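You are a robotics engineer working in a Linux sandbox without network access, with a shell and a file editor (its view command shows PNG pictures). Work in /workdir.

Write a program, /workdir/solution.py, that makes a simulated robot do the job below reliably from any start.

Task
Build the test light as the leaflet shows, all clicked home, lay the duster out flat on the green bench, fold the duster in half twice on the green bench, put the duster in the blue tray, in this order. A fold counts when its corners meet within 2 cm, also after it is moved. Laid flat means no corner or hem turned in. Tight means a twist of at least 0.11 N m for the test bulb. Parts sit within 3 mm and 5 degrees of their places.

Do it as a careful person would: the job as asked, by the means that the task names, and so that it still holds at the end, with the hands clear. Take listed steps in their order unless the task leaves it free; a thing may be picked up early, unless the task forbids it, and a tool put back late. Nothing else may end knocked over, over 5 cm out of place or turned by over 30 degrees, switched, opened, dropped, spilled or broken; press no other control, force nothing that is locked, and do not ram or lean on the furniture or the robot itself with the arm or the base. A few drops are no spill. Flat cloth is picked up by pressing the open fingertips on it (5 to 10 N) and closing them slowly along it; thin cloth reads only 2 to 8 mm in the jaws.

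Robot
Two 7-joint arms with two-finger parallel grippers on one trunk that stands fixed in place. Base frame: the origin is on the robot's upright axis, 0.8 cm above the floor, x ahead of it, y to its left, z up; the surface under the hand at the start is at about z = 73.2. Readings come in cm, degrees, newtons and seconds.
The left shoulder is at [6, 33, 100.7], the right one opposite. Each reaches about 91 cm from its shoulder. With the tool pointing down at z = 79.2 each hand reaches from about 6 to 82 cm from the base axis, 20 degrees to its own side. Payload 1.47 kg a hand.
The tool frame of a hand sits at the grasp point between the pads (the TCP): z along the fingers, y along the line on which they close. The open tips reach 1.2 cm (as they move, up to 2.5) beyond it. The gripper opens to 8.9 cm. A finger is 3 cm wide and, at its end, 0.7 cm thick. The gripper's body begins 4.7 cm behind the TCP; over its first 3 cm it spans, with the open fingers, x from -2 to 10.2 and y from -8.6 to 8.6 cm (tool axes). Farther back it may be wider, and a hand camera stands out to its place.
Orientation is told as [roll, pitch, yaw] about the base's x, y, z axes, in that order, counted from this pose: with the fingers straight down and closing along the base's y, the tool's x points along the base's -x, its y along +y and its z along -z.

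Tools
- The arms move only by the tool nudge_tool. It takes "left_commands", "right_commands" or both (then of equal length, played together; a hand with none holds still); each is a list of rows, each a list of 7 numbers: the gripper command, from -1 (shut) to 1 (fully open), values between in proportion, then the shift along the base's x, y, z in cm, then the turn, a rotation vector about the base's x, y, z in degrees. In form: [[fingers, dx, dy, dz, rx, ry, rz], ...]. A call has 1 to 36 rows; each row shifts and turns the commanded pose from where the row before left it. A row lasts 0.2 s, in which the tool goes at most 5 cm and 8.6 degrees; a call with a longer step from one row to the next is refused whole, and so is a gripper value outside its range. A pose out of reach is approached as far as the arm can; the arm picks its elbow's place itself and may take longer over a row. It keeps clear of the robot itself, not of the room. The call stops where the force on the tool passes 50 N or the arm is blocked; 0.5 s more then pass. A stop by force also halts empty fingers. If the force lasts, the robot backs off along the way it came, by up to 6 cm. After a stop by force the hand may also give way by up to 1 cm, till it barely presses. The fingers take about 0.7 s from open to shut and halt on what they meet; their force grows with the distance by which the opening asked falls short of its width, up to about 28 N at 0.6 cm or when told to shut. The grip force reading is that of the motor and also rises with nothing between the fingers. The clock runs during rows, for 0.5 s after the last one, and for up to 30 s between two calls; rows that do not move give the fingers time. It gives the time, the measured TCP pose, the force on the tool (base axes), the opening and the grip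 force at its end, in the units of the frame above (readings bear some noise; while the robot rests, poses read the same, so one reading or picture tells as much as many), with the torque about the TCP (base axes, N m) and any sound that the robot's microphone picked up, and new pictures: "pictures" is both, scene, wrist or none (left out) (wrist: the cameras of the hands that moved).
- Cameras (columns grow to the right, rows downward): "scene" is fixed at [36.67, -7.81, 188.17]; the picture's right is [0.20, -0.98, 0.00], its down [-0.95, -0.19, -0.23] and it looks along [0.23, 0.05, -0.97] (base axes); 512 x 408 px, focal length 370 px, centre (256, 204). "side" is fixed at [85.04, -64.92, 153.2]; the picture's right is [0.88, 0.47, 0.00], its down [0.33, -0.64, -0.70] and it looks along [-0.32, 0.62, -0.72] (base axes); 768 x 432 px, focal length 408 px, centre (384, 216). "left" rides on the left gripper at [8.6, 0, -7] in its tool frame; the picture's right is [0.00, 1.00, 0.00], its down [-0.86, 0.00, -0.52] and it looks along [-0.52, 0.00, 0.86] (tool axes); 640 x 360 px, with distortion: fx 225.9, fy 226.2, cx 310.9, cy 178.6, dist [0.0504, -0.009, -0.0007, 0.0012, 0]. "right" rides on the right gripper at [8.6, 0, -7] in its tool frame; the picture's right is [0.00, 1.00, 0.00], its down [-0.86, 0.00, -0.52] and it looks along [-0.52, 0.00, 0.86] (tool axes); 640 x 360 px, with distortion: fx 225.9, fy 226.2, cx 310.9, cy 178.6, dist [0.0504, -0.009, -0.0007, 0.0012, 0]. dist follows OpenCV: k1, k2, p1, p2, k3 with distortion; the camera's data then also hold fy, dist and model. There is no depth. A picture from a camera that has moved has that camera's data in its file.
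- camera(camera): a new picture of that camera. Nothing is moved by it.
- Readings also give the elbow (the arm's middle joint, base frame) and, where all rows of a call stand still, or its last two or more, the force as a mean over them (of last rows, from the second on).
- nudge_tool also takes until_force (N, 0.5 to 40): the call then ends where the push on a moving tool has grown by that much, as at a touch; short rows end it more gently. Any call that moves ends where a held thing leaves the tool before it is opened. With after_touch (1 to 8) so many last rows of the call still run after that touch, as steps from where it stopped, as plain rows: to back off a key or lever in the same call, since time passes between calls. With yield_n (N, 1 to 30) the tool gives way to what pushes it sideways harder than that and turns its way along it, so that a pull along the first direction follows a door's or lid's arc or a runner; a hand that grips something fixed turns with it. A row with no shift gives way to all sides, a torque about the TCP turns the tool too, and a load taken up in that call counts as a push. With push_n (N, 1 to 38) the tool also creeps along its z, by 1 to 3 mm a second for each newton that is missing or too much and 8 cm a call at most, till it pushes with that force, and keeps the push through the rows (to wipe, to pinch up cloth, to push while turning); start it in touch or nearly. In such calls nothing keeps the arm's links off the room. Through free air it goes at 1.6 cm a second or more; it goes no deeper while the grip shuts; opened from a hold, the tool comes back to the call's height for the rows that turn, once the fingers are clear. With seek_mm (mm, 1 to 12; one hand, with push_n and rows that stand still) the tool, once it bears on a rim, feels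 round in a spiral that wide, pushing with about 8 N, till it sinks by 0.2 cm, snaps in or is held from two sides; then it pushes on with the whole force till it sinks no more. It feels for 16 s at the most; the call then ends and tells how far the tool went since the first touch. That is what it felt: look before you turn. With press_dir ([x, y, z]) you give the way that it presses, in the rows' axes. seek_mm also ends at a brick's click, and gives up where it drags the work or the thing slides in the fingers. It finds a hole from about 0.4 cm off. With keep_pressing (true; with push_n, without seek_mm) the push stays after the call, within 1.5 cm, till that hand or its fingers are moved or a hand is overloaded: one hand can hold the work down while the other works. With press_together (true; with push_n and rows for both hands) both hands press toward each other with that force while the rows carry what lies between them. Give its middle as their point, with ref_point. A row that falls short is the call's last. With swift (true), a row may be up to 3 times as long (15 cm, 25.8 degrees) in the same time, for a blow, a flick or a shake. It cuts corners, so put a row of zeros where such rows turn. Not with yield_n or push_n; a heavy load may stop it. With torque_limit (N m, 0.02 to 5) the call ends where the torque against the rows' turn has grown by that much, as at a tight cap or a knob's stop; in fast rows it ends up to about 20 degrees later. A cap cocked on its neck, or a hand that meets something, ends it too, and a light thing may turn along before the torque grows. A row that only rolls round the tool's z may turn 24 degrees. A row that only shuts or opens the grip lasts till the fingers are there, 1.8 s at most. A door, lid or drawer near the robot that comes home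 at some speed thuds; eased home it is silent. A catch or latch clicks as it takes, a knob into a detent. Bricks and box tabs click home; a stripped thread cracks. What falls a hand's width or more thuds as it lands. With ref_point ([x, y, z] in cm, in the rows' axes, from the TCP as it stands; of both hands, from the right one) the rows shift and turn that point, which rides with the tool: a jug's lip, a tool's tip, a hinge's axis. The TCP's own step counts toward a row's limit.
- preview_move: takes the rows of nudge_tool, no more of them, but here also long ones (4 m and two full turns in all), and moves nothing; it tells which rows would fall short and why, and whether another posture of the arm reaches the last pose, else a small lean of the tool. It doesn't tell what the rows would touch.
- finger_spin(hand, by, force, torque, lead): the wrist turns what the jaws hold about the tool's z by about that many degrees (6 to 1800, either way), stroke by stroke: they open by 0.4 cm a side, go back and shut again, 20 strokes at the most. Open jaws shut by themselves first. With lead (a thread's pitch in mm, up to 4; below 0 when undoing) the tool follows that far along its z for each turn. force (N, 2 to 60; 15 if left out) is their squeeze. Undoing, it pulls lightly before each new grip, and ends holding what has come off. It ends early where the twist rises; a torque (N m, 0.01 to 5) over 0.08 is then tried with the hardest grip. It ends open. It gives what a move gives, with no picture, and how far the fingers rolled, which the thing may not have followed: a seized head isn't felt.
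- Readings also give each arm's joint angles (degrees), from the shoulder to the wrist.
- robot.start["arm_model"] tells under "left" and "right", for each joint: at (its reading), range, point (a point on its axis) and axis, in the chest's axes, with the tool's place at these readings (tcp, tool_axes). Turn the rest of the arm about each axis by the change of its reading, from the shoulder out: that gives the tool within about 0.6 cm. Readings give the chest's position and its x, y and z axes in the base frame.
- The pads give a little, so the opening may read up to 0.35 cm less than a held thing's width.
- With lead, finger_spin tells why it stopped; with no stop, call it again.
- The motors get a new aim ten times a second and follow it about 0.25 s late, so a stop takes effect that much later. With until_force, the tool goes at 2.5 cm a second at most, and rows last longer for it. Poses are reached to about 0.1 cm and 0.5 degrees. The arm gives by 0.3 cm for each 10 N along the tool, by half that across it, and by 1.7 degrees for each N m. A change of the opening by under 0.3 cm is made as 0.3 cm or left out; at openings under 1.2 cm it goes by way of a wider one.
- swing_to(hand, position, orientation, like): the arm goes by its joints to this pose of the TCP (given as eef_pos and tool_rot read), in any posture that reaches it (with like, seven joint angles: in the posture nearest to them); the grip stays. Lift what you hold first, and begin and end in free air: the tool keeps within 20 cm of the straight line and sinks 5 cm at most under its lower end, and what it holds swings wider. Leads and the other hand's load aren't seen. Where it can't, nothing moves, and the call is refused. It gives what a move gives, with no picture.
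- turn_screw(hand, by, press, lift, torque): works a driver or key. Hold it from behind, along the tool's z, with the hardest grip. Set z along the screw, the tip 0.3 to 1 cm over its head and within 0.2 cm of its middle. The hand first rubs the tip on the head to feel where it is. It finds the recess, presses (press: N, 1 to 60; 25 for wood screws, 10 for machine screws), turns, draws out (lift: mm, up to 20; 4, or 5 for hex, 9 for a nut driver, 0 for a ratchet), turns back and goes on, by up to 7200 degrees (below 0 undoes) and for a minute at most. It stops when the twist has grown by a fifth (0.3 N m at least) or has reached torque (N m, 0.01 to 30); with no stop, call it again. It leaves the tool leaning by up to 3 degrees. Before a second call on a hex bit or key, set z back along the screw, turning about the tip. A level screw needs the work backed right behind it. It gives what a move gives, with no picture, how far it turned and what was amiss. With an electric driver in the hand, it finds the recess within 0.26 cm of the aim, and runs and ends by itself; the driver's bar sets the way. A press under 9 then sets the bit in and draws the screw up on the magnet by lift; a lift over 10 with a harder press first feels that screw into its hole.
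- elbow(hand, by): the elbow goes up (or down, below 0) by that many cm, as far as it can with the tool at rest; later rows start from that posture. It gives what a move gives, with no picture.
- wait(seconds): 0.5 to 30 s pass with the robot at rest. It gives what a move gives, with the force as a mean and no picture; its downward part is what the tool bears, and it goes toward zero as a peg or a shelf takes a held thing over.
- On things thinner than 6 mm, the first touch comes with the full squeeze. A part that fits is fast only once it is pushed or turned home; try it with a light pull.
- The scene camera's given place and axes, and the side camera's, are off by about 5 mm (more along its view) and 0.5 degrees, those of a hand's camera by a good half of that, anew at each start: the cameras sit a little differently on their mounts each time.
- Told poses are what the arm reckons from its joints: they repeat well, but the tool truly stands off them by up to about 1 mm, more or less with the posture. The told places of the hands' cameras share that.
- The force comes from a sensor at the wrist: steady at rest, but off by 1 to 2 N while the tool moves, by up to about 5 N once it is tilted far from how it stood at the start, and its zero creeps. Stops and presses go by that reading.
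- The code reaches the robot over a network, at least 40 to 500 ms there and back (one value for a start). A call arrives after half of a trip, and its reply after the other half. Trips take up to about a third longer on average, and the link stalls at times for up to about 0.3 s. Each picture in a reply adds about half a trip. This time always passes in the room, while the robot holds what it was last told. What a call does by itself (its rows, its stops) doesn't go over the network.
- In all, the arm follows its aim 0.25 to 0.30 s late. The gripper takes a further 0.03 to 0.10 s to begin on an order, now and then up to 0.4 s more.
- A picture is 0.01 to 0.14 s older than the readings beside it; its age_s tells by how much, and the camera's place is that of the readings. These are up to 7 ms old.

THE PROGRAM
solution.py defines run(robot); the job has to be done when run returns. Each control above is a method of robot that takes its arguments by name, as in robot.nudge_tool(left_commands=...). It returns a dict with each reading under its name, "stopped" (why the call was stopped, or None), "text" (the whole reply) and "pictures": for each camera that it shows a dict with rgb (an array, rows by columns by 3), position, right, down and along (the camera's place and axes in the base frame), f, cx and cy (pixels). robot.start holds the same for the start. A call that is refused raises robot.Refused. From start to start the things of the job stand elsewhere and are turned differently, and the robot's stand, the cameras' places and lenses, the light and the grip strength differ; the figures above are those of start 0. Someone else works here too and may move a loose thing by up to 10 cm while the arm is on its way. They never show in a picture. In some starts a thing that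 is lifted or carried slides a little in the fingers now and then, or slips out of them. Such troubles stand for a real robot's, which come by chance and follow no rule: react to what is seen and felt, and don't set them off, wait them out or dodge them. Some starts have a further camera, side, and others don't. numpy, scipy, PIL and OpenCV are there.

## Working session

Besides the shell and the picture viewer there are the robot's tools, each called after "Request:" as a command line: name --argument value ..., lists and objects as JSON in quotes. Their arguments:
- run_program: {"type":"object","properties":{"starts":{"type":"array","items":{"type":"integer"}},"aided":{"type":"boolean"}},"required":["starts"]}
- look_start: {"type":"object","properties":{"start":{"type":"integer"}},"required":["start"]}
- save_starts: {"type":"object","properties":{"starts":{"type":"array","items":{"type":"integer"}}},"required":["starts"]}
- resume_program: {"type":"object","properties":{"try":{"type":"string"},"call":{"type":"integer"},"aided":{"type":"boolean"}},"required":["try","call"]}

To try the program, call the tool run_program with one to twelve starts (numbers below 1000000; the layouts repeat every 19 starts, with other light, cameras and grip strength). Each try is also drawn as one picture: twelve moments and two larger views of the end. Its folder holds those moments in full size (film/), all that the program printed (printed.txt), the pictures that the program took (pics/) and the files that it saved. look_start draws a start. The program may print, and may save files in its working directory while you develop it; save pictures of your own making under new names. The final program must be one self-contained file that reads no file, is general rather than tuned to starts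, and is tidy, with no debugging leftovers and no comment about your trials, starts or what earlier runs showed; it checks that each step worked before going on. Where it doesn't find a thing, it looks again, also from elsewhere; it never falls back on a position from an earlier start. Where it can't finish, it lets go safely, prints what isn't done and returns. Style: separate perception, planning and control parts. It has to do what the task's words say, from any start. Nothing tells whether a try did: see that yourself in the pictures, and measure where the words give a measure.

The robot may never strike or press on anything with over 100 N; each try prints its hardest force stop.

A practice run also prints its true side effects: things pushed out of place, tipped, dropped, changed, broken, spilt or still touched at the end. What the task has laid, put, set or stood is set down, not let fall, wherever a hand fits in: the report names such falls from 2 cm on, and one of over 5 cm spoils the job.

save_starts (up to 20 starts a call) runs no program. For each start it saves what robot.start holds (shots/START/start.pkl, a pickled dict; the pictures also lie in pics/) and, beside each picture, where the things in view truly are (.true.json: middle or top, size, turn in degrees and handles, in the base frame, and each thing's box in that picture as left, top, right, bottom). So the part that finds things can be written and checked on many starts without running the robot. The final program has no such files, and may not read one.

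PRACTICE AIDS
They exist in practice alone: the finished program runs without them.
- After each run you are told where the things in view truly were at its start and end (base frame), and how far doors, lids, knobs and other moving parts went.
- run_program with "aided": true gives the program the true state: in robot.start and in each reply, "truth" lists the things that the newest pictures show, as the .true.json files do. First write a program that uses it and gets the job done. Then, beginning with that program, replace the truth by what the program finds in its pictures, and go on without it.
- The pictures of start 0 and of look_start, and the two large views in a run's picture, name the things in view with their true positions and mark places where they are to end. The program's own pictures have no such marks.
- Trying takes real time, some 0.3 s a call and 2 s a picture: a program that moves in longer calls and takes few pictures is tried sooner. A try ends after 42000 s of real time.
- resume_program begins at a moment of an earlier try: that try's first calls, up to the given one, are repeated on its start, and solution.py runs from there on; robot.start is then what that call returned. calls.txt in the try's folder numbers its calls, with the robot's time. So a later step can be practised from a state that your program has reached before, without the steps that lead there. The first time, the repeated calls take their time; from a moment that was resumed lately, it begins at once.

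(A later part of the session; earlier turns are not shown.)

```bash
cd /workdir && cat b.sh dev/scoop.py dev/edge.py dev/trace.py; cat dev/v.py; cat src/00_head.py
```

```text
./build.sh dev/trace.py dev/x1.py dev/y.py dev/edge.py dev/scoop.py dev/v.py
def pad_pose(point,along,inward,lean,roll,w):
    """tool pose with the outer finger's tip middle at point"""
    R=turn(at_height(heading(bearing(along)-90)*lean,0))@attitude(bearing(-inward),inward*roll); y=R[:,1]*np.sign(R[:2,1]@along)
    return tips_at(point+y*w/2,R,w)
def glide(team,specs,make):
    """specs: rows (x,z,lean,w); one robot row each"""
    prev=[h.aim for h in team.hands]; rows=[]
    for s in specs:
        now=make(*s); rows.append([h.row(a,b,s[3]) for h,a,b in zip(team.hands,prev,now)]); prev=now
    for h,p in zip(team.hands,prev): h.commanded=h.frame@p
    return team.play(rows)
def near(f,tag,hem):
    C=corners(f.hand.frame); C=C[np.sort(np.argsort(C[:,0])[:2])]; log('  ',tag,'x',*(C[:,0]-hem[0,0]).round(1),'z',*C[:,2].round(1),*[h.opening for h in f.cell.hands if h.opening<3])
def maker(K,rolls,insets=(1.5,1.9)):
    along,left=unit((K[1]-K[0]).sum(0)),unit((K[:,0]-K[:,1]).sum(0))
    return lambda x,z,lean,w:[pad_pose(at_height(c+i*inw+x*along,z),along,inw,lean,r,w) for c,i,inw,r in zip(K[0],insets,(-left,left),rolls)]
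def scoop(f,K,make,e=0.7,depth=1.9,rise=3.2,lean=20,shots=False):
    team=Team(*f.cell.hands); x=e+(depth+.1)*np.tan(np.radians(lean)); top=rise-depth
    team.move(make(-.8,2,lean,8.8),make(-.8,-depth,lean,8.8),opening=8.8,step=2); team.move(make(x,-depth,lean,8.8),step=.7); near(f,'push',K[0])
    team.move(make(x,top,lean,8.8),step=.8); near(f,'rise',K[0]); shots and hshot(f,'rise')
    glide(team,list(np.linspace((x,top,lean,8.8),(x+1.5,top,lean/2,1.3),8)[1:])+[(x+2,top,lean/2,0)]*2,make); near(f,'shut',K[0]); shots and hshot(f,'shut')
    return team
def flip(f,team,K,make,x0,grip=2.0):
    L=27.2
    team.move(make(x0+2,5,0,0),make(9,9.5,0,0),make(14,10.5,0,0),step=1.8); near(f,'apex',K[0]); hshot(f,'apex')
    team.move(make(19,8.5,-10,0),make(L-grip-3.2,4,-25,0),make(L-grip-1.2,1.7,-35,0),step=1.8); tl(f,'down'); hshot(f,'down')
    x=L-grip-1.2; glide(team,[(x,1.7,-35,1.3),(x+.6,1.9,-35,2),(x+1.5,2.1,-35,2.5),(x+2.5,2.3,-35,2.5),(x+4,2.6,-35,2.5),(x+6,4,-35,2.5),(x+7,7,-30,2.5)],make); tl(f,'open')
    f.folds.append(heading(180)); f.last_seen=K[1].mean(0)-[7,0]
NAT=lambda h:np.interp(h,[0,.5,1,2,3,4],[0,.07,.23,.8,1.5,2.3])
def flat_trial(f,ids,e,k,H=2.5,psi=0,inset=1.3,w=8,lean0=4,lean1=25,slide=(1.6,-1.0),shot=False):
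    h=f.hand; team=Team(h); a=heading(psi); inw=heading(psi-90); C=corners(h.frame)[ids]; c=C[np.argmin(C[:,:2]@a),:2]
    make=lambda x,z,lean,w:[pad_pose(at_height(c+inset*inw+x*a,z),a,inw,lean,0,w)]
    def st(x,z):
        C=corners(h.frame)[ids]; return ' '.join('%.1f,%.1f'%((p[:2]-c)@a-x,p[2]-z) for p in C)
    out=['e%.1f k%.1f H%.1f p%d'%(e,k,H,psi),st(0,0)]
    if h.pose[2,3]>12: h.travel(f.scene.space(),make(-.8,4,lean0,w)[0],w)
    team.move(make(-1.2,3,lean0,w),make(-.8,.25,lean0,w),opening=w,step=2.5)
    team.play([[h.row(np.eye(4),pose_of(at_height(s*a,0)))] for s in [0]*4+[(e+.8)/3]*3],push=2)
    z0=(h.pose-make(e,0,lean0,w)[0])[2,3]; out+=['z0 %.2f'%z0,st(e,0)]
    hs=np.linspace(0,H,7)[1:]; x=e+k*NAT(H)
    glide(team,[(e+k*NAT(z),z+z0,lean0+(lean1-lean0)*max(z-.8,0)/(H-.8),w) for z in hs],make); out.append(st(x,H))
    glide(team,[(x+slide[0]*s,H+slide[1]*s*s,lean1,w) for s in (.25,.5,.75,1)],make); out.append(st(x+slide[0],H+slide[1])); shot and hshot(f,'in')
    log(' | '.join(out)); team.move(make(-2,H+slide[1],lean1,w),make(-2,3,lean0,w),step=2)
def tl(f,tag):
    C=corners(f.hand.frame); log(' ',tag,'#%d'%_N[0],'x',*C[:,0].round(1),'y',*C[:,1].round(1),'z',*C[:,2].round(1),[h.opening for h in f.cell.hands])
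def drag(f,p,shift,az=0,w=7,yaw=0):
    h=f.hand; P=tips_at(at_height(p,.6),attitude(az),w); h.travel(f.scene.space(),raised(P,6),w); h.move(P,step=2.5); n=int(max(length(shift)/2,abs(yaw)/8))+1
    Team(h).play([[h.row(np.eye(4),np.eye(4))]]*3+[[h.row(np.eye(4),pose_of(at_height(shift,0)/n,turn(UP*yaw/n)))]]*n,push=4); h.move(raised(h.pose,8),step=3); f.last_seen=f.last_seen+shift
def sshot(f,tag,c,cams=('side','scene')):
    L=f.cell.link; F=f.hand.frame; ims=[]
    for cam in cams:
        p=L.call('camera',camera=cam)['pictures'][cam]; v=View(p,inverse(F)@View.told_pose(p)); n=int(34*v.focal[0]/length(v.eye-c))
        ims.append(cv2.resize(cv2.getRectSubPix(v.rgb[...,::-1].copy(),(n,n),tuple(v.project(np.array(c,float)))),(200,200),interpolation=cv2.INTER_AREA if n>200 else cv2.INTER_CUBIC))
    cv2.imwrite('shot%03d_%s.png'%(_N[0],tag),np.hstack(ims)); tl(f,tag)
def hshot(f,tag):
    ims=[cv2.resize(h.view().rgb[60:360,110:510,::-1],(267,200),interpolation=cv2.INTER_AREA) for h in f.lay.hands]
    cv2.imwrite('shot%03d_%s.png'%(_N[0],tag),np.hstack(ims))
import traceback
def after(cls,name,fn):
    f=getattr(cls,name)
    def g(self,*a,**k):
        x=f(self,*a,**k)
        try: fn(self,x,*a,**k)
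        except Exception as e: log('traceerr',name,repr(e))
        return x
    setattr(cls,name,g)
def tr(p,h):
    t=TRUTH.get(TN[p])
    return '' if t is None else 'true %s t%d'%(apply(inverse(h.frame),t['centre']),t['tilt'])
def ps(p,P): return '%s t%.0f y%.0f'%(p.middle(P),tilt_of(P),bearing(-P[:3,2]) if abs(P[2,2])<.9 else bearing(P[:3,0]))
TAG=['init']
_print=print
def print(*a,**k):
    _print(*a,**k)
    if 'file' not in k: log('PRINT #%d'%_N[0],*a)
after(Hand,'view',lambda h,v:keep(v,TAG[0],frame=h.frame,side=h.side))
after(Link,'call',lambda L,r,*a,**k:heard(r) and log('   #%d'%_N[0],heard(r)))
after(Workcell,'calibrate',lambda c,x,h,a:log('cal #%d'%_N[0],h.side,(inverse(true_frame(shot_truth(start_id()%19)))@h.frame)[:3,3],(inverse(h.told_mount)@h.mount)[:3,3]))
after(Workcell,'survey',lambda c,x,h,w=False:log('survey #%d v%d'%(_N[0],_V[0]),w,[(p.name[-4:],*p.middle(P)[:2].round().astype(int).tolist()) for p,P in c.scene.poses.items() if p not in c.scene.fitted]))
after(Builder,'inspect',lambda b,x,p:log('inspect #%d v%d'%(_N[0],_V[0]),p.name[-6:],x,ps(p,b.scene.poses[p]),tr(p,b.hand)))
after(TransferPlanner,'step',lambda s,t,h:log(' plan',s.hand.side,t and '%.0f>%.0f w%.1f o%.1f grip%s to %s'%(180-tilt_of(t.start@t.grip),180-tilt_of(t.goal@t.grip),t.width,t.opening,t.grip[:3,3],t.goal[:2,3].round(1))))
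after(Builder,'take',lambda b,x,p,t:log(' took #%d'%_N[0],b.hand.opening))
_sd=Builder.set_down
def sd(b,p,place,seat):
    TAG[0]='held'; b.hand.view(); TAG[0]=p.name[-4:]; log(' over #%d v%d'%(_N[0],_V[0]),(b.hand.pose-place)[:3,3],tr(p,b.hand)); n=_N[0]; x=_sd(b,p,place,seat); log(' set',x,_N[0]-n,(b.hand.pose-place)[:3,3],b.hand.force); return x
Builder.set_down=sd
after(Builder,'latch_holder',lambda b,x,r:log(' latch #%d'%_N[0],x))
after(Builder,'press_home',lambda b,x,p:log(' pressed #%d'%_N[0],np.array(ZS[-3:])-ZS[-4]))
ZS=[]
after(Hand,'touch',lambda h,x,p,*a,**k:ZS.extend([p[2,3],h.pose[2,3]]))
after(Hand,'bear',lambda h,x,*a,**k:ZS.append(h.pose[2,3]))
TW=[]
after(Hand,'nudge',lambda h,x,*a,**k:TW.append(h.twist) if 'twist' in k else 'torque_limit' in k and log(' stroke #%d'%_N[0],x[:30]))
after(Builder,'wring',lambda b,x,*a:(log(' wring #%d'%_N[0],x,np.array(TW[-12:])),TW.clear()))
after(Hand,'bear',lambda h,x,f,*a,**k:f>100 and log('  bear #%d'%_N[0],f,h.force,h.pose[:3,3]))
def save_state(c,name,folder=None):
    pickle.dump(dict(hands=[(h.frame,h.mount,h.told_mount,h.is_calibrated,h.asked) for h in c.hands],parked=[h.side for h in c.parked],low=c.scene.low,high=c.scene.high,clutter=c.scene.clutter,poses={KIT.index(p):P for p,P in c.scene.poses.items()},fitted=[KIT.index(p) for p in c.scene.fitted],sounds=c.link.sounds,tray=c.scene.tray,folder=folder,call=_N[0]),open(name+'.state','wb')); folder or log('STATE',name,'#%d'%_N[0],'t%.0f'%c.link.reading['clock'])
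def load_state(robot,path):
    fix_start(robot); c=Workcell(Link(robot)); d=pickle.load(open(path,'rb'))
    for h,x in zip(c.hands,d['hands']): h.frame,h.mount,h.told_mount,h.is_calibrated,h.asked=x
    c.parked=[h for h in c.hands if h.side in d['parked']]; S=c.scene=Scene.__new__(Scene); S.low,S.high,S.clutter=d['low'],d['high'],d['clutter']; S.poses={KIT[i]:P for i,P in d['poses'].items()}; S.fitted=[KIT[i] for i in d['fitted']]; c.link.sounds+=d['sounds']; S.tray=d.get('tray'); c.folder=d.get('folder'); return c
after(Builder,'fit',lambda b,x,p:save_state(b.cell,p.name.split()[-1]))

def corners(F): return apply(inverse(F),TRUTH['duster']['own_corners'])
def gaps(F):
    C=corners(F); return np.sort([length(a-b) for a,b in itertools.combinations(C,2)])
_TOP=[0]; LAST=[None]
after(Hand,'view',lambda h,v:LAST.__setitem__(0,v))
def looked(f,d):
    v=LAST[0]; n=len(f.folds); half=(24,18,12)[n]; c=f.place if n==0 else d.middle; k=128/half; F=f.hand.frame
    im=v.sample(v.rgb,at_height(grid(c-half,c+half-1/k,1/k),f.level()))[::-1,::-1,::-1].copy(); C=corners(F)
    for i,p in enumerate(C): cv2.circle(im,(int((c[1]+half-p[1])*k),int((c[0]+half-p[0])*k)),2,[(0,0,255),(255,0,0),(0,0,0),(255,255,255)][i],1)
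    G=gaps(F); tag='%d #%d f%d %.2f'%(start_id(),_N[0],n,[TRUTH['duster']['lies_open'],G[1],G[-1]][n]); cv2.putText(im,tag,(3,250),0,.5,(255,255,255),1); cv2.imwrite('top%02d.png'%_TOP[0],im); _TOP[0]+=1
    more=''
    if n: A=d.axes(f.folds[0]); more='%s %s %s'%(np.diff(d.spans(A[0]))[[0,-1],0].round(1),np.diff(d.spans(A[1]))[[0,-1],0].round(1),(A@(C[getattr(f,'order',range(4)) if n>1 else range(4),:2]-d.middle).T).round(1).tolist())
    log('look',tag,'v%d'%_V[0],int(is_folded(d,f.folds)),'a%.2f'%(d.area/DUSTER_SIDE**2*2**n),d.middle.round(1),more)
    save_state(f.cell,'c%d'%_N[0],{k:v for k,v in f.__dict__.items() if k not in('cell','scene','hand','lay')})
after(Folder,'look',looked)
after(Folder,'__init__',lambda f,x,c:log('folder #%d'%_N[0],f.place,f.scene.tray[:2,3],f.scene.low,f.scene.high))

ORDER=[np.arange(4)]; TOPS=[None]; CUR=[None]
def rel(f,tag):
    lay=f.lay; c=np.mean([apply(h.pose,[0,0,2.45]) for h in lay.hands],0); C=corners(f.hand.frame)[ORDER[0]]; a=unit(f.hand.pose[:2,1])*f.sgn if len(lay.hands)==1 else lay.along
    log(' ',tag,'#%d'%_N[0],'al',*((C-c)[:,:2]@a).round(1),'ac',*((C-c)[:,:2]@[-a[1],a[0]]).round(1),'z',*C[:,2].round(1))
_p=Folder.pinch
def pinch(f,d,lay,*a):
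    f.lay=lay; CUR[0]=f; f.sgn=np.sign(lay.stations[-1,0,:2,1]@lay.along); C=corners(f.hand.frame)[:,:2]
    log(' lay',lay.along.round(1),[(int(azimuth_and_lean(p)[0]),int(180.5-tilt_of(p))) for p in lay.stations[0]],'c%.1f'%lay.cost)
    if not f.folds: ORDER[0]=np.arange(4); f.tops=np.argsort(C@lay.along)[:2] if d.area>600 else f.tops
    elif len(f.folds)==1 and hasattr(f,'tops'):
        lead=(C-C.mean(0))@lay.along>0; top=np.isin(range(4),f.tops); f.order=np.argsort(np.where(lead,1-top,2+top)); log(' order',f.order)
    if f.folds: ORDER[0]=getattr(f,'order',np.arange(4))
    t=_p(f,d,lay,*a); return t
Folder.pinch=pinch
_f=Team.fingers
SHOT=[lambda f,tag:0]
def fingers(t,*a,**k):
    f=CUR[0]; shut=f and 'push' in k and a[-1]==0 and len(a)>5; down=f and t.hands[0].asked==0 and a[-1]>0 and len(f.folds)>1
    if shut: rel(f,'before')
    elif down: rel(f,'down'); SHOT[0](f,'down')
    x=_f(t,*a,**k)
    if shut: rel(f,'pinch%s'%[h.opening for h in t.hands]); SHOT[0](f,'pinch')
    if down: rel(f,'open'); SHOT[0](f,'open')
    return x
Team.fingers=fingers
def hemlog(f,x,t,lay,*a): rel(f,'hem%s%s'%(x.round(1).tolist(),[h.opening for h in t.hands])); SHOT[0](f,'hem')
after(Folder,'find_hem',hemlog)
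after(Link,'call',lambda L,r,n,**k:n=='nudge_tool' and 'short' in r['text'] and log('   #%d'%_N[0],'SHORT',extra(r)[:300]))
def exp(robot):
    f=begin(robot,'101_start10/c12'); d=_l(f); f.lay=Lay((f.hand,),None,None,0,0)
    for i,(e,k) in enumerate([(.3,1.1),(.6,1),(.6,.6),(1,.6),(.3,1.4),(1,1),(1.4,.3)]): flat_trial(f,[1,2],e,k,psi=3,shot=i<4)
"""Build the test light, lay the duster flat, fold it twice and put it in the tray.

Lengths are in cm and angles in degrees. Poses are 4x4 matrices. All planning is done in the
work frame: its origin lies on the bench top under the middle of the test light's board,
x points to the back of the bench, y to the left and z up.
"""
import itertools
import re
from dataclasses import dataclass
from functools import cached_property

import cv2
import numpy as np
from scipy import ndimage, optimize
from scipy.spatial import ConvexHull, cKDTree
from scipy.spatial.transform import Rotation

# ======================================================================================
# Geometry
# ======================================================================================

UP = np.array([0.0, 0.0, 1.0])
TOOL_DOWN = np.diag([-1.0, 1.0, -1.0])


class Failure(Exception):
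    """A step of the job can't be finished."""


class Mishap(Exception):
    """One action went wrong; the step may look again and go on."""


class Refusal(Mishap):
    """The robot refused a call and moved nothing."""


def unit(v):
    v = np.asarray(v, float)
    return v / np.maximum(np.linalg.norm(v, axis=-1, keepdims=True), 1e-12)


def length(v):
    return np.linalg.norm(v, axis=-1)


def wrap(angle):
    return (angle + 180) % 360 - 180


def bearing(v):
    v = np.asarray(v)
    return np.degrees(np.arctan2(v[..., 1], v[..., 0]))


def heading(angle):
    a = np.radians(angle)
    return np.stack([np.cos(a), np.sin(a)], -1)


def at_height(xy, z):
    xy = np.asarray(xy, float)[..., :2]
    return np.concatenate([xy, np.zeros_like(xy[..., :1]) + np.asarray(z)[..., None]], -1)


def turn(vector):
    return Rotation.from_rotvec(np.asarray(vector, float), degrees=True).as_matrix()


def turn_vector(rotation):
    return Rotation.from_matrix(rotation).as_rotvec(degrees=True)


def pose_of(position=(0, 0, 0), rotation=np.eye(3)):
    position, rotation = np.asarray(position, float), np.asarray(rotation, float)
    pose = np.zeros(np.broadcast_shapes(position.shape[:-1], rotation.shape[:-2]) + (4, 4))
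    pose[..., :3, :3], pose[..., :3, 3], pose[..., 3, 3] = rotation, position, 1
    return pose


def inverse(pose):
    return np.linalg.inv(pose)


def apply(pose, points):
    return np.asarray(points, float) @ pose[:3, :3].T + pose[:3, 3]


def shifted(pose, offset):
    return pose_of(offset) @ pose


def raised(pose, dz):
    return shifted(pose, UP * dz)


def attitude(azimuth, lean=(0, 0)):
    """Tool rotation: the camera side faces `azimuth`, the fingers lean by the level vector `lean`."""
    return turn([lean[1], -lean[0], 0]) @ turn(UP * (azimuth + 180)) @ TOOL_DOWN


def azimuth_and_lean(rotation):
    axis = rotation[:3, 2]
    lean = unit(axis[:2]) * np.degrees(np.arctan2(length(axis[:2]), -axis[2]))
    return bearing(turn([-lean[1], lean[0], 0]) @ rotation[:3, 0]), lean


def grid(low, high, step):
    """Points of a level raster, indexed [x, y]."""
    return np.stack(np.meshgrid(*(np.arange(a, b + step / 2, step) for a, b in zip(low, high)), indexing="ij"), -1)
```

```bash
cd /workdir && cat dev/f2tab.py cl.sh; ls runs | sed 's/_start.*//' | uniq -c | tail -36 | awk '{printf "%s:%s ", $2, $1}'; echo; python dev/f2tab.py 091 | cut -c1-200 | head -30
```

```text
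import glob,re,sys,numpy as np
np.set_printoptions(precision=1,suppress=True,linewidth=200)
for pat in sys.argv[1:]:
  for d in sorted(glob.glob('/workdir/runs/%s*'%pat)):
    L=open(d+'/log.txt').read().split('\n')
    for i,l in enumerate(L):
        if ' order ' not in l: continue
        out=[];o=re.findall(r'\d',l.split('order')[1])
        for m in L[i+1:]:
            if ' al ' in m:
                v=np.array(re.findall(r'-?\d+\.\d',m.split(' al ')[1]),float).reshape(3,4); tag=m.split()[1]
                df=abs(v[0,:2].mean())-abs(v[0,2:].mean())
                out.append('%s %.1f'%(tag[:1] if tag[0]!='p' else tag[5:],df)+(' s%.1f'%(v[1,:2].mean()-v[1,2:].mean()) if tag[0]!='b' else ''))
            if ' look ' in m and ' f2 ' in m:
                v=np.array(re.findall(r'-?\d+\.\d',m.split('[[')[1]),float).reshape(2,4); v[1]=abs(v[1])
                print(d[14:].replace('_start',':'),''.join(o),' '.join(out),'| end %.1f'%(v[1,:2].mean()-v[1,2:].mean()),v[1]-v[1].mean(),v[0]-v[0].mean(),m.split(' f2 ')[1][:4]); break
#!/bin/bash
# cloth log digest: cl.sh RUN [pattern]
for d in /workdir/runs/$1*; do echo "== $(basename $d) $(grep ' f0 ' $d/log.txt | awk '{printf "%s ",substr($6,3)} END {print $4}')"; sed -n '/ look /,$p; /pinch #/,$p' $d/log.txt | uniq | grep -v ' f0 ' | grep -E "${2:-.}" | cut -c6-175 | sed "s/  */ /g; s/[][,'()]//g"; done
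073:6 074:12 075:12 076:1 077:1 078:1 079:1 080:1 081:1 082:1 083:1 084:1 085:1 086:1 087:1 088:1 089:1 090:1 091:12 092:1 093:1 094:1 095:1 096:1 097:1 098:12 099:1 100:1 101:1 102:1 103:1 104:1 105:1 106:1 107:1 108:1 
091:10 1230 b 0.7 [0.23] 0.9 s-0.5 d 0.6 s5.5 | end -1.2 [-1.7  0.6  0.2  1. ] [-3.2 -2.2  2.   3.3] 7.12
091:11 3210 b -2.3 [0.3] -1.2 s6.7 d -3.2 s0.7 | end 0.4 [ 0.9 -0.5 -0.8  0.5] [ 2.  -0.8 -0.4 -0.7] 8.40
091:14 1230 b -0.2 [0.31] -0.5 s-1.5 d 1.0 s-2.1 | end 1.1 [-0.7  1.8 -0.7 -0.5] [ 0.2  1.9 -1.  -1.1] 3.75
091:17 2103 b 0.1 [0.41] -0.6 s-0.5 d -2.5 s-3.3 | end -3.1 [-1.7 -1.4  2.9  0.3] [-1.5 -1.4  2.3  0.4] 5.97
091:20 2301 b 0.5 [0.25] 0.4 s-1.0 d 1.4 s-3.8 | end 1.7 [-0.8  2.5 -1.  -0.7] [ 1.1  2.5 -2.  -1.6] 5.81
091:26 1230 b 0.7 [0.36] 0.2 s-0.1 d -2.0 s-0.7 | end -2.2 [-4.1  2.   1.4  0.9] [ 4.6 -4.2 -2.5  2.2] 10.7
091:29 1230 b 0.1 [0.29] 0.3 s0.8 d -0.3 s0.9 | end -0.5 [-1.2  0.7  0.7 -0.2] [-0.6 -0.3  0.9  0.1] 2.46
091:30 3210 b 0.2 [0.35] 0.7 s1.5 d -0.3 s3.7 | end 0.0 [-0.4  0.3  0.1 -0.2] [ 2.9  0.9 -1.9 -2.1] 5.09
091:33 1230 b -0.4 [0.27] -0.4 s-1.6 d -0.1 s-0.4 | end 0.0 [-0.2  0.2  0.2 -0.2] [ 0.8 -0.3 -0.  -0.3] 1.36
091:36 1230 b 0.4 [0.36] 0.9 s-0.8 d 0.5 s-0.0 | end 0.4 [-0.8  1.1 -0.2 -0.2] [-0.3  0.3  0.4 -0.3] 2.02
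```

```bash
cd /workdir && cat dev/x1.py dev/y.py dev/v105.py; grep -n "def tips_at" -A14 src/*.py | cut -d- -f3- | head -30; grep -n "def gripper_boxes" -A16 src/10_models.py | cut -d- -f2-; grep -n "DUSTER\|PRESS_H\|HEM_RUN\|PLEAT\|OPENING" src/10_models.py
```

```text
LIMIT[0]=1300
def shot(f,tag,z=8):
    L=f.cell.link; F=f.hand.frame; c=np.mean([h.pose[:3,3] for h in f.lay.hands],0)-[0,0,z]; ims=[]
    for cam in ('side','left'):
        try: p=L.robot.camera(camera=cam)['pictures'][cam]; _N[0]+=1
        except L.robot.Refused: _N[0]+=1; ims.append(np.zeros((200,200,3),np.uint8)); continue
        v=View(p,inverse(F)@View.told_pose(p)); n=140 if cam=='side' else 330
        ims.append(cv2.resize(cv2.getRectSubPix(v.rgb[...,::-1].copy(),(n,n),tuple(v.project(c)) if cam=='side' else (311,170)),(200,200),interpolation=cv2.INTER_AREA))
    cv2.imwrite('shot%03d_%s.png'%(_N[0],tag),np.hstack(ims))
class Done(Exception): pass
STOP=9
_l=Folder.look
def look(f):
    d=_l(f); G=gaps(f.hand.frame)
    if len(f.folds)>=STOP or f.folds and not is_folded(d,f.folds): raise Done
    return d
Folder.look=look
RESUME=None
def vary(k): pass
def run(robot):
    try:
        vary(start_id())
        if robot.start['clock']>1:
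            c=load_state(robot,'/workdir/runs/'+RESUME[start_id()]+'.state'); f=Folder.__new__(Folder); f.cell,f.scene,f.hand=c,c.scene,c.left; f.__dict__.update(c.folder)
            f.finish()
        else: c=Workcell(Link(robot)); c.find_bench(); c.use(c.right); Folder(c).finish()
    except Done: pass
    except Exception as e: log('EXC',traceback.format_exc()[-600:])
QUIT=[True]
_lg=Hand.let_go
def lg(h):
    if QUIT[0]: raise Done
    _lg(h)
Hand.let_go=lg
def begin(robot,state):
    c=load_state(robot,'/workdir/runs/'+state+'.state'); f=Folder.__new__(Folder); f.cell,f.scene,f.hand=c,c.scene,c.left; f.__dict__.update(c.folder); CUR[0]=None; return f
def setlay(f,lay):
    f.lay=lay; f.sgn=np.sign(lay.stations[-1,0,:2,1]@lay.along); C=corners(f.hand.frame)[:,:2]
    if len(f.folds)==1:
        lead=(C-C.mean(0))@lay.along>0; top=np.isin(range(4),f.tops); ORDER[0]=f.order=np.argsort(np.where(lead,1-top,2+top))
def run(robot):
    try: exp(robot)
    except Done: pass
    except Exception as e: log('EXC',traceback.format_exc()[-600:])
LIMIT[0]=2000
def vary(k):
    F2[3]=[6.6,8.2][k//19%2]; log('VARY',F2)
src/10_models.py:30:def tips_at(point, rotation, opening=0.0):
    """The tool pose that puts the fingertips at a point."""
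    return pose_of(np.asarray(point, float) - rotation[..., :3, 2] * tip_reach(opening), rotation[..., :3, :3])


def gripper_boxes(opening):
    """Low and high corners of boxes round one half of the gripper; the other half is mirrored in y."""
    tip, pad = tip_reach(opening), opening / 2
    return np.array([[(-PAD_HALF_WIDTH, pad, tip - 4), (PAD_HALF_WIDTH, pad + 0.68, tip)],
                     [(-0.9, pad, tip - 4), (0.9, pad + 1.25, tip - 0.85)],
                     [(-1.4, pad, tip - 5.2), (1.4, pad + 2.4, tip - 3.9)],
                     [(-1.3, 0.6 * pad, -8.5), (1.3, min(pad + 4.9, 8.6), tip - 5.2)],
                     [(-3.4, -1, -26), (3.4, 5.1, -4.3)],
                     [(-6, -1, -26), (5, 3.5, -7.4)],
                     [(5, -1, -12), (11.8, 1.9, -6)]])
35:def gripper_boxes(opening):
    """Low and high corners of boxes round one half of the gripper; the other half is mirrored in y."""
    tip, pad = tip_reach(opening), opening / 2
    return np.array([[(-PAD_HALF_WIDTH, pad, tip - 4), (PAD_HALF_WIDTH, pad + 0.68, tip)],
                     [(-0.9, pad, tip - 4), (0.9, pad + 1.25, tip - 0.85)],
                     [(-1.4, pad, tip - 5.2), (1.4, pad + 2.4, tip - 3.9)],
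                     [(-1.3, 0.6 * pad, -8.5), (1.3, min(pad + 4.9, 8.6), tip - 5.2)],
                     [(-3.4, -1, -26), (3.4, 5.1, -4.3)],
                     [(-6, -1, -26), (5, 3.5, -7.4)],
                     [(5, -1, -12), (11.8, 1.9, -6)]])


def box(low, high):
    return np.array(list(itertools.product(*zip(low, high))), float)


def slab(size_x, size_y, bottom, top):
6:FULL_OPENING = 8.88
14:DUSTER_SIDE = 27.4
15:SQUARE = np.array([[(-1, 1), (-1, -1)], [(1, 1), (1, -1)]]) * DUSTER_SIDE / 2
16:TUG_OPENING, TURN_OPENING, PLEAT_WIDTH = 1.5, 7.5, 6.5
17:HEM_RUN = 3.0  # How far the hands have gone when the lower hem of the hanging duster comes to rest.
18:PRESS_HEIGHT = 0.4  # From here the fingertips feel their way down onto the cloth.
```

```bash
cd /workdir && for r in 092 093 094 095 096; do ./cl.sh $r | cut -c1-150 | tail -7; done
```

```text
~~~~~~~^^^^^^^^^^^^^^^^^^^^^^^^
e "solution.py" line 1449 in travel
elf.followspace space.routeself goal opening or self.opening load direct=True load
 ~~~~~~~~~~~^^^^^^^^^^^^^^^^^^^^^^^^^^^^^^^^^^^^^^^^^^^^^^^^^^^^^^^^
e "solution.py" line 879 in route
aise Mishap"there is no clear way for the hand"
path>.Mishap: there is no clear way for the hand
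=fself*a**k
e "solution.py" line 2146 in g
=fself*a**k
e "solution.py" line 2107 in _logged
f time.time-LIMIT1>LIMIT0: raise TimeoutErrorwatchdog
 ^^^^^^^^^^^^^^^^^^^^^^^^^^^^^^
utError: watchdog
 lay 1. 0.1 95 0 95 0 c0.2
 before #10 al -2.9 -2.5 24.0 24.2 ac 13.7 -13.8 -13.8 13.3 z 0.1 0.2 0.5 0.2
 pinch0.23 0.23 #11 al -1.3 -1.1 22.9 23.0 ac 13.8 -13.7 -13.9 13.4 z 0.1 0.1 0.5 0.2
 hem0.6 -0.3 0.9 -0.20.23 0.23 #19 al -1.0 -0.2 -12.4 -12.6 ac 13.8 -13.7 -13.9 13.3 z 9.8 9.6 0.1 0.1
 down #22 al -1.5 -0.5 -4.4 -4.7 ac 13.7 -13.8 -13.6 13.6 z 0.2 0.1 0.1 0.1
 open #25 al -0.5 -0.1 -2.9 -3.2 ac 13.6 -13.6 -13.4 13.5 z 0.1 0.1 0.1 0.1
look 10 #33 f1 2.70 v13 0 a0.98 -5. 28.4  4.1 13.4 26.6 27.7 -4.2 -4.2 -6.8 -6.9 13.5 -13.7 -13.5 13.4
 pinch0.2 0.27 #11 al -1.8 -1.8 22.1 22.2 ac 13.7 -13.5 -14.1 13.1 z 0.1 0.1 0.5 0.2
 hem-0.8 -0.5 -0.1 -0.40.2 0.16 #19 al -0.4 0.3 -13.0 -14.3 ac 13.8 -13.1 -14.2 13.0 z 8.9 6.5 0.1 0.1
 F np.float642.7 np.float640.13 np.float645.1 np.float640.94
 down #23 al -2.2 3.2 -4.3 -5.7 ac 13.8 -12.6 -13.8 13.3 z 0.1 0.2 0.1 0.1
 F np.float644.4 np.float640.14 np.float64-0.3 np.float640.7
 open #26 al -2.9 4.8 -2.8 -4.4 ac 13.6 -12.4 -14.1 13.3 z 0.1 0.2 0.1 0.1
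look 10 #34 f1 7.81 v13 1 a1.00 -6.3 28.4 13.5 13.2 27.4 27.7 -5.4 1.0 -6.7 -6.6 13.6 -12.7 -14.0 13.4
 pinch0.35 1.09 #59 al 20.2 22.7 -0.7 -0.8 ac -2.3 -5.3 -5.6 -6.7 z 0.2 0.1 0.1 0.2
 hem0.4 4.7 1.1 4.70.27 1.09 #67 al -10.5 -16.0 -1.6 -0.5 ac -3.5 4.6 -2.7 -6.2 z 1.9 0.2 4.5 8.5
 down #70 al 1.8 -5.1 3.7 -1.0 ac -7.7 -0.4 -3.5 -6.4 z 1.9 0.2 0.2 0.1
 F -0.1 0.90 3.0 0.42
 open #73 al 3.2 -4.8 4.6 -2.9 ac -7.3 -1.2 -2.9 -6.6 z 2.0 0.2 0.3 0.1
 #76 SHORT right hand out of reach approached as far as the arm can: row 7 row 7: the arm is stretched; short by 0.8 cm and 0.0 degrees
look 10 #84 f2 11.01 v30 0 a1.24  1.9 35.3 9. 2.4 12.9 15.  -8.5 -0.9 -4.0 -7.1 3.3 10.0 -0.5 3.9
```

View /workdir/start0/pics/000_side.png

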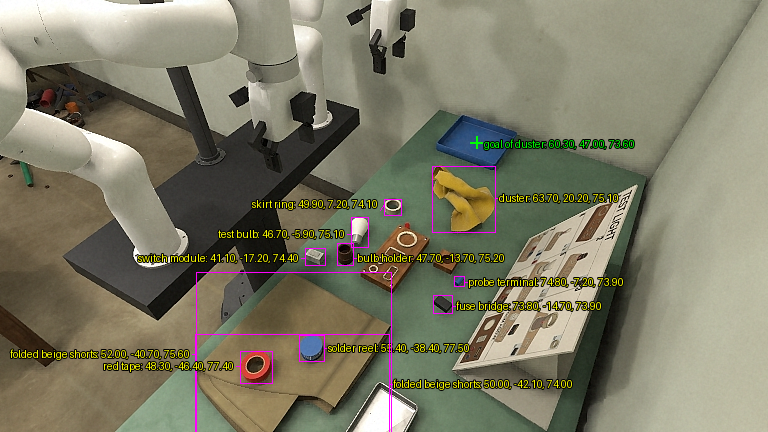

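```bash
cd /workdir && cat src/40_arm.py src/28_bench.py | grep -v '^$' | cut -c1-170; cat dev/fold0.py f0.sh
```

```text
# ======================================================================================
# Planning
# ======================================================================================
class Arm:
    """Kinematics of one arm in the base frame, for many postures at once."""
    def __init__(self, start, side):
        model, chest = start["arm_model"][side], np.array(start["chest position"])
        self.zero = np.array(model["at"])
        self.low, self.high = np.array(model["range"]).T
        self.points, self.axes = np.array(model["point"]) + chest, unit(model["axis"])
        self.tool = pose_of(np.array(model["tcp"]) + chest, turn(turn_vector(np.array(model["tool_axes"]).T)))
        self.shoulder = self.points[0]
    def chain(self, joints):
        """Tool poses, joint places and joint axes for postures of shape (n, 7)."""
        motion = np.broadcast_to(np.eye(4), (len(joints), 4, 4))
        places, axes = [], []
        for point, axis, angle in zip(self.points, self.axes, (joints - self.zero).T):
            places.append(motion[:, :3, :3] @ point + motion[:, :3, 3])
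            axes.append(motion[:, :3, :3] @ axis)
            rotation = turn(angle[:, None] * axis)
            motion = motion @ pose_of(point - rotation @ point, rotation)
        return motion @ self.tool, np.stack(places, 1), np.stack(axes, 1)
    def refine(self, joints, poses, rounds, ease=np.ones(7)):
        """Moves the postures toward the tool poses, and tells which get there with room to spare."""
        for _ in range(rounds):
            tool, places, axes = self.chain(joints)
            twist = np.radians(turn_vector(poses[:, :3, :3] @ np.swapaxes(tool[:, :3, :3], 1, 2)))
            error = np.concatenate([(poses[:, :3, 3] - tool[:, :3, 3]) / 30, twist], 1)
            rates = np.concatenate([np.cross(axes, tool[:, None, :3, 3] - places) / 30, axes], 2) * ease[:, None]
            normal = rates @ np.swapaxes(rates, 1, 2) + 1e-3 * np.eye(7)
            step = ease * np.degrees(np.linalg.solve(normal, rates @ error[..., None])[..., 0])
            joints = joints + step * np.minimum(1, 20 / (np.abs(step).max(1, keepdims=True) + 1e-9))
        inside = np.all((joints > self.low + 3) & (joints < self.high - 3), 1)
        return joints, inside & (length(error) < 2e-3) & (joints[:, 3] > 24) & (joints[:, 3] < 168)
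    def solve(self, poses):
        """Elbow-up postures for tool poses (n, 4, 4), and which of them are reached."""
        joints = np.tile([0.0, 15, 0, 105, 0, 60, 0], (len(poses), 1))
        wrist = poses[:, :3, 3] - 24 * poses[:, :3, 2]
        joints[:, 0] = bearing(wrist - self.shoulder) * np.sign(self.axes[0, 2])
        tool, _, axes = self.chain(joints)
        roll = np.swapaxes(tool[:, :3, :3], 1, 2) @ poses[:, :3, :3]
        sense = np.sign(np.sum(axes[:, 6] * tool[:, :3, 2], 1))
        joints[:, 6] = sense * np.degrees(np.arctan2(roll[:, 1, 0] - roll[:, 0, 1], roll[:, 0, 0] + roll[:, 1, 1]))
        return self.refine(joints, poses, 16, np.array([1, 1, 0.5, 1, 1, 1, 1]))
    def follow(self, joints, poses):
        """The postures that the arm passes from `joints` along the poses, or None if it can't follow them."""
        postures = [np.array([joints], float)]
        for pose in poses:
            posture, reached = self.refine(postures[-1], pose[None], 4)
            if not reached[0]:
                return None
            postures.append(posture)
        return np.concatenate(postures)
def bench_extent(views):
    """Low and high corner of the part of the bench top that is seen round the board."""
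    places = grid((-45, -60), (70, 110), 0.5)
    green = np.max([view.sample(view.colours["green"], at_height(places, 0)) for view in views], 0) > 0.5
    patches, _ = ndimage.label(ndimage.binary_opening(green, iterations=2))
    top = patches == np.argmax(np.bincount(patches.ravel())[1:]) + 1
    xs, ys = places[top.sum(1) > 16, 0, 0], places[0, top.sum(0) > 16, 1]
    return np.array([xs[0], ys[0]]), np.array([xs[-1], ys[-1]])
def find_clutter(views, known, low, high, ground=("green",)):
    """Points on whatever stands on the bench besides the known pieces: all space through which no ground is seen."""
    places = grid(np.maximum(low + 1.5, -40), np.minimum(high - 1.5, (34, 90)), 0.6)
    heights = np.r_[np.arange(0.3, CLUTTER_HEIGHT, 0.7), np.arange(CLUTTER_HEIGHT + 1, LEAFLET_HEIGHT, 1.5)]
    layers = []
    for view in views:
        clear = view.outside(known, 3)
        layers.append(np.dstack([sum(view.colours[name] for name in ground), view.unhidden * (1 - clear), view.unhidden * clear]))
    solid = np.zeros(places.shape[:2] + heights.shape, bool)
    for level, height in enumerate(heights):
        seen = np.max([view.sample(layer, at_height(places, height)) for view, layer in zip(views, layers)], 0) > 0.5
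        green, explained, unexplained = np.moveaxis(seen, -1, 0)
        below = solid[..., level - 1] if level else ndimage.binary_opening(~green & (unexplained | ~explained))
        solid[..., level] = below & ~green
    tallest = np.minimum(CLUTTER_EDGE_HEIGHT + 0.3 * ndimage.distance_transform_edt(solid[..., 0]), CLUTTER_HEIGHT)
    solid &= heights < (tallest + LEAFLET_SLOPE * np.maximum(places[..., 0] - low[0] - BACK_ROW, 0))[..., None]
    sides, tops = (solid & ~ndimage.binary_erosion(solid, np.ones(shape)) for shape in ((3, 3, 1), (1, 1, 3)))
    tops[::2], tops[:, ::2], tops[..., 0] = False, False, False
    x, y, z = np.nonzero(sides | tops)
    return at_height(places[x, y], heights[z])
class Scene:
    """What is known of the bench: its extent, the parts' poses and everything else that stands on it."""
    def __init__(self, views):
        self.low, self.high = bench_extent(views)
        self.poses, self.fitted, self.tray = {}, [], None
        self.clutter = find_clutter(views, self.pieces(), self.low, self.high)
    @property
    def front(self):
        """The front edge of the bench top; the green front below it makes the bench look a little deeper."""
        return self.low[0] + 1
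    def pieces(self):
        return [BOARD] + RIM_PIECES + [piece for part, pose in self.poses.items() for piece in part.at(pose)]
    def finder(self, part, views):
        others = [(other.colour, piece) for other, pose in self.poses.items() if other is not part for piece in other.at(pose)]
        alike = RIM_PIECES + [piece for colour, piece in others if colour == part.colour]
        return Finder(part, views, alike, [piece for _, piece in others])
    def update(self, views, low, high):
        """Finds the loose parts within the rectangle anew, each at a place of its own, and then the clutter."""
        self.poses = {part: self.poses[part] for part in self.fitted}
        sightings = []
        for part in (part for part in KIT if part not in self.fitted):
            finder = self.finder(part, views)
            poses = finder.search(np.maximum(low, self.low + 1), high)[:3]
            sightings.append([(part, pose, finder.quality(pose) - 0.45) for pose in poses] + [None])
        def worth(choice):
            found = [sighting for sighting in choice if sighting]
            clash = any(length(a.middle(pose_a) - b.middle(pose_b)) < 0.4 * (a.size[:2].min() + b.size[:2].min())
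                        for (a, pose_a, _), (b, pose_b, _) in itertools.combinations(found, 2))
            return -1 if clash else sum(excess * abs(excess) for _, _, excess in found)
        self.poses.update(sighting[:2] for sighting in max(itertools.product(*sightings), key=worth) if sighting)
        self.clutter = find_clutter(views, self.pieces(), self.low, self.high)
    def update_tray(self, views):
        """Finds the tray, the front edge of the bench, and the clutter apart from the duster."""
        outline = Outline.find(views, "blue", TRAY_HEIGHT, (self.low[0], 0), self.high + 3)
        if not outline or abs(outline.area / TRAY_SIDE ** 2 - 1) > 0.2:
            raise Mishap("the tray isn't seen")
        self.low[0] = bench_extent(views)[0][0]
        middle = cv2.minAreaRect(outline.points.astype(np.float32))[0]
        self.tray = pose_of(at_height(middle, 0), turn(UP * outline.yaw))
        self.clutter = find_clutter(views, self.pieces() + [apply(self.tray, TRAY)], self.low, self.high, ("green", "yellow"))
    def space(self, without=(), board=True):
        things = [apply(pose, part.skin) for part, pose in self.poses.items() if part not in without]
        things += [] if self.tray is None else [apply(self.tray, TRAY_SKIN)]
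        return Space(np.concatenate([self.clutter] + things + [BOARD_SKIN] * board), self.high[1] - 0.5)
import sys; sys.path.insert(0,'dev'); from fake import *
def rect(c,a,b,yaw):
    P=grid(c-25,c+25,.125); return Outline(P,np.all(np.abs((P-c)@turn(UP*yaw)[:2,:2])<[a/2,b/2],-1),np.ones(P.shape[:2],bool))
def setup(k):
    R=Fake(k); C=Workcell(Link(R)); F=true_frame(shot_truth(k))
    for h in C.hands: h.frame=F; h.is_calibrated=True; h.view=lambda:None
    S=C.scene=Scene.__new__(Scene); S.low=np.array([-22.5,-60.]); S.high=np.array([47,68.]); S.poses={p:TIGHT_BULB if p is BULB else p.seat for p in KIT}; S.tray=pose_of([-3,55,0])
    S.clutter=skin([slab(4.4,4.4,0,4)+[12.3,5.3,0],np.r_[box((24,-20,0),(34,26,7)),box((31,-20,7),(34,26,27))]],.9)
    return C,S
SQ4=np.array([[(-1,1),(-1,-1)],[(1,1),(1,-1)]])
if __name__=='__main__':
  for k in map(int,sys.argv[1:]):
    C,S=setup(k); sp=S.space(); out=[]; t=time.time(); p=strip_place(S,C.hands); out.append('%.1f %.0fs'%(p[1],time.time()-t))
    for dy,yaw in ((0,0),(1,3),(-1,-3)):
        l=plan_second_fold(S,sp,C.hands,(SQUARE*(1,.5))@turn(UP*yaw)[:2,:2]+p+(0,dy))
        out.append('   ---    ' if not l else '%3d %s %4.1f'%(round(-azimuth_and_lean(l.stations[0,0])[1][1]),[round(-azimuth_and_lean(q)[1][0]) for q in l.stations[-2]],l.cost))
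    c=folding_place(S,C.hands); l1=plan_first_fold(S,sp,C.hands,SQUARE+c)
    if l1:
        m=l1.hem.mean(0)+6.8*l1.along; out.append('%s %d c%.1f x%.0f'%(c.round(),l1.along[0],l1.cost,m[0]))
        try: plan_turn(sp,C.left,m,heading(90),[(p[0],27),p],wrap(-90-bearing(l1.along))); out.append('ok')
        except Mishap: out.append('NOTURN')
    print('%2d'%k,' | '.join(out),'%.0fs'%(time.time()-t),flush=True)
./build.sh; (python dev/fold0.py 0 1 2 3 4 5 6 7 8 > /tmp/a.txt & python dev/fold0.py 9 10 11 12 13 14 15 16 17 18 > /tmp/b.txt; wait); cat /tmp/a.txt /tmp/b.txt
```

```bash
cd /workdir && ./build.sh && cat > dev/reach2.py <<'EOF'
import sys; sys.path.insert(0,'dev'); from fold0 import *
import json
def shelf():
    j=json.load(open('start0/pics/000_side.json')); print({k:j[k] for k in j if k in('f','cx','cy')})
    for u,v in ((359,108),(152,300),(65,257)):
        d=np.array(j['along'])+np.array(j['right'])*(u-384)/408+np.array(j['down'])*(v-216)/408; p=np.array(j['position']); print((p+d*(74-p[2])/d[2]).round(1))
def pad_pose(point,along,inward,lean,roll,w):
    R=turn(at_height(heading(bearing(along)-90)*lean,0))@attitude(bearing(-inward),inward*roll); y=R[:,1]*np.sign(R[:2,1]@along)
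    return tips_at(point+y*w/2,R,w)
if sys.argv[1]=='0': shelf()
for k in map(int,sys.argv[1:]):
    C,S=setup(k); sp=S.space(); out=[]
    for s,(A,B) in ((1,(C.left,C.right)),(-1,(C.right,C.left))):
        for ang in (25,40,55,70):
            a=heading(s*ang); n=heading(s*(ang-90)); ok=[]
            for y in range(-8,46,2):
                c=np.array([-25.3,y]); body=c+grid((0,0),(27.5,13.7),1).reshape(-1,2)@np.array([a,n])
                if sp.tree.query(at_height(body,.5))[0].min()<1.5: continue
                PA=np.array([pad_pose(at_height(c+.7*n+x*a,z),a,n,l,r,w) for x,z,l,r,w in [(-1,-2.6,25,0,8.8),(1.5,1,25,0,8.8),(3,2,10,14,0),(14,10.5,0,14,0),(25,1.6,-35,14,0),(30,4,-30,14,2.5)]])
                PB=np.array([pad_pose(at_height(c+12.4*n+x*a,z),a,-n,l,0,w) for x,z,l,w in [(-.5,.2,4,4),(14,10,0,0),(23,1,-15,0),(27,4,-15,3)]])
                base=apply(A.frame,PA[0,:3,3]); wr=apply(PA[1],[0,0,-24])
                if base[0]<20 or length(wr-B.shoulder)<18: continue
                cost=sp.strain(A,PA).max()+sp.strain(B,PB).max()
                if cost<99 and min(sp.clearance(PA[2:],2.5).min(),sp.clearance(PB,4).min())>.5: ok.append((y,cost))
            if ok: out.append('%+d:%d..%d(%.1f)'%(s*ang,ok[0][0],ok[-1][0],min(c for _,c in ok)))
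    print('%2d'%k,*out,flush=True)
EOF
(python dev/reach2.py 0 1 2 3 4 5 6 7 8 > /tmp/a.txt & python dev/reach2.py 9 10 11 12 13 14 15 16 17 18 > /tmp/b.txt; wait); cat /tmp/a.txt /tmp/b.txt
```

```text
{'f': 408.4, 'cx': 384.0, 'cy': 216.0}
[15.7 47.1 74. ]
[ 15.3 -44.7  74. ]
[-13.7 -46.1  74. ]
 0
 1 -55:-8..-8(2.4) -70:-8..-6(1.8)
 2
 3
 4 +55:6..6(3.0) +70:-2..6(0.6)
 5 +70:-2..0(2.5)
 6 +70:-2..2(0.7)
 7
 8 +70:-2..-2(2.0)
 9
10
11 +70:-2..4(0.9)
12
13
14 +40:12..14(1.9) +55:6..10(2.0) +70:4..8(0.2)
15
16 -70:2..2(1.4)
17 +70:-2..-2(1.7)
18 +70:-2..2(0.2)
```

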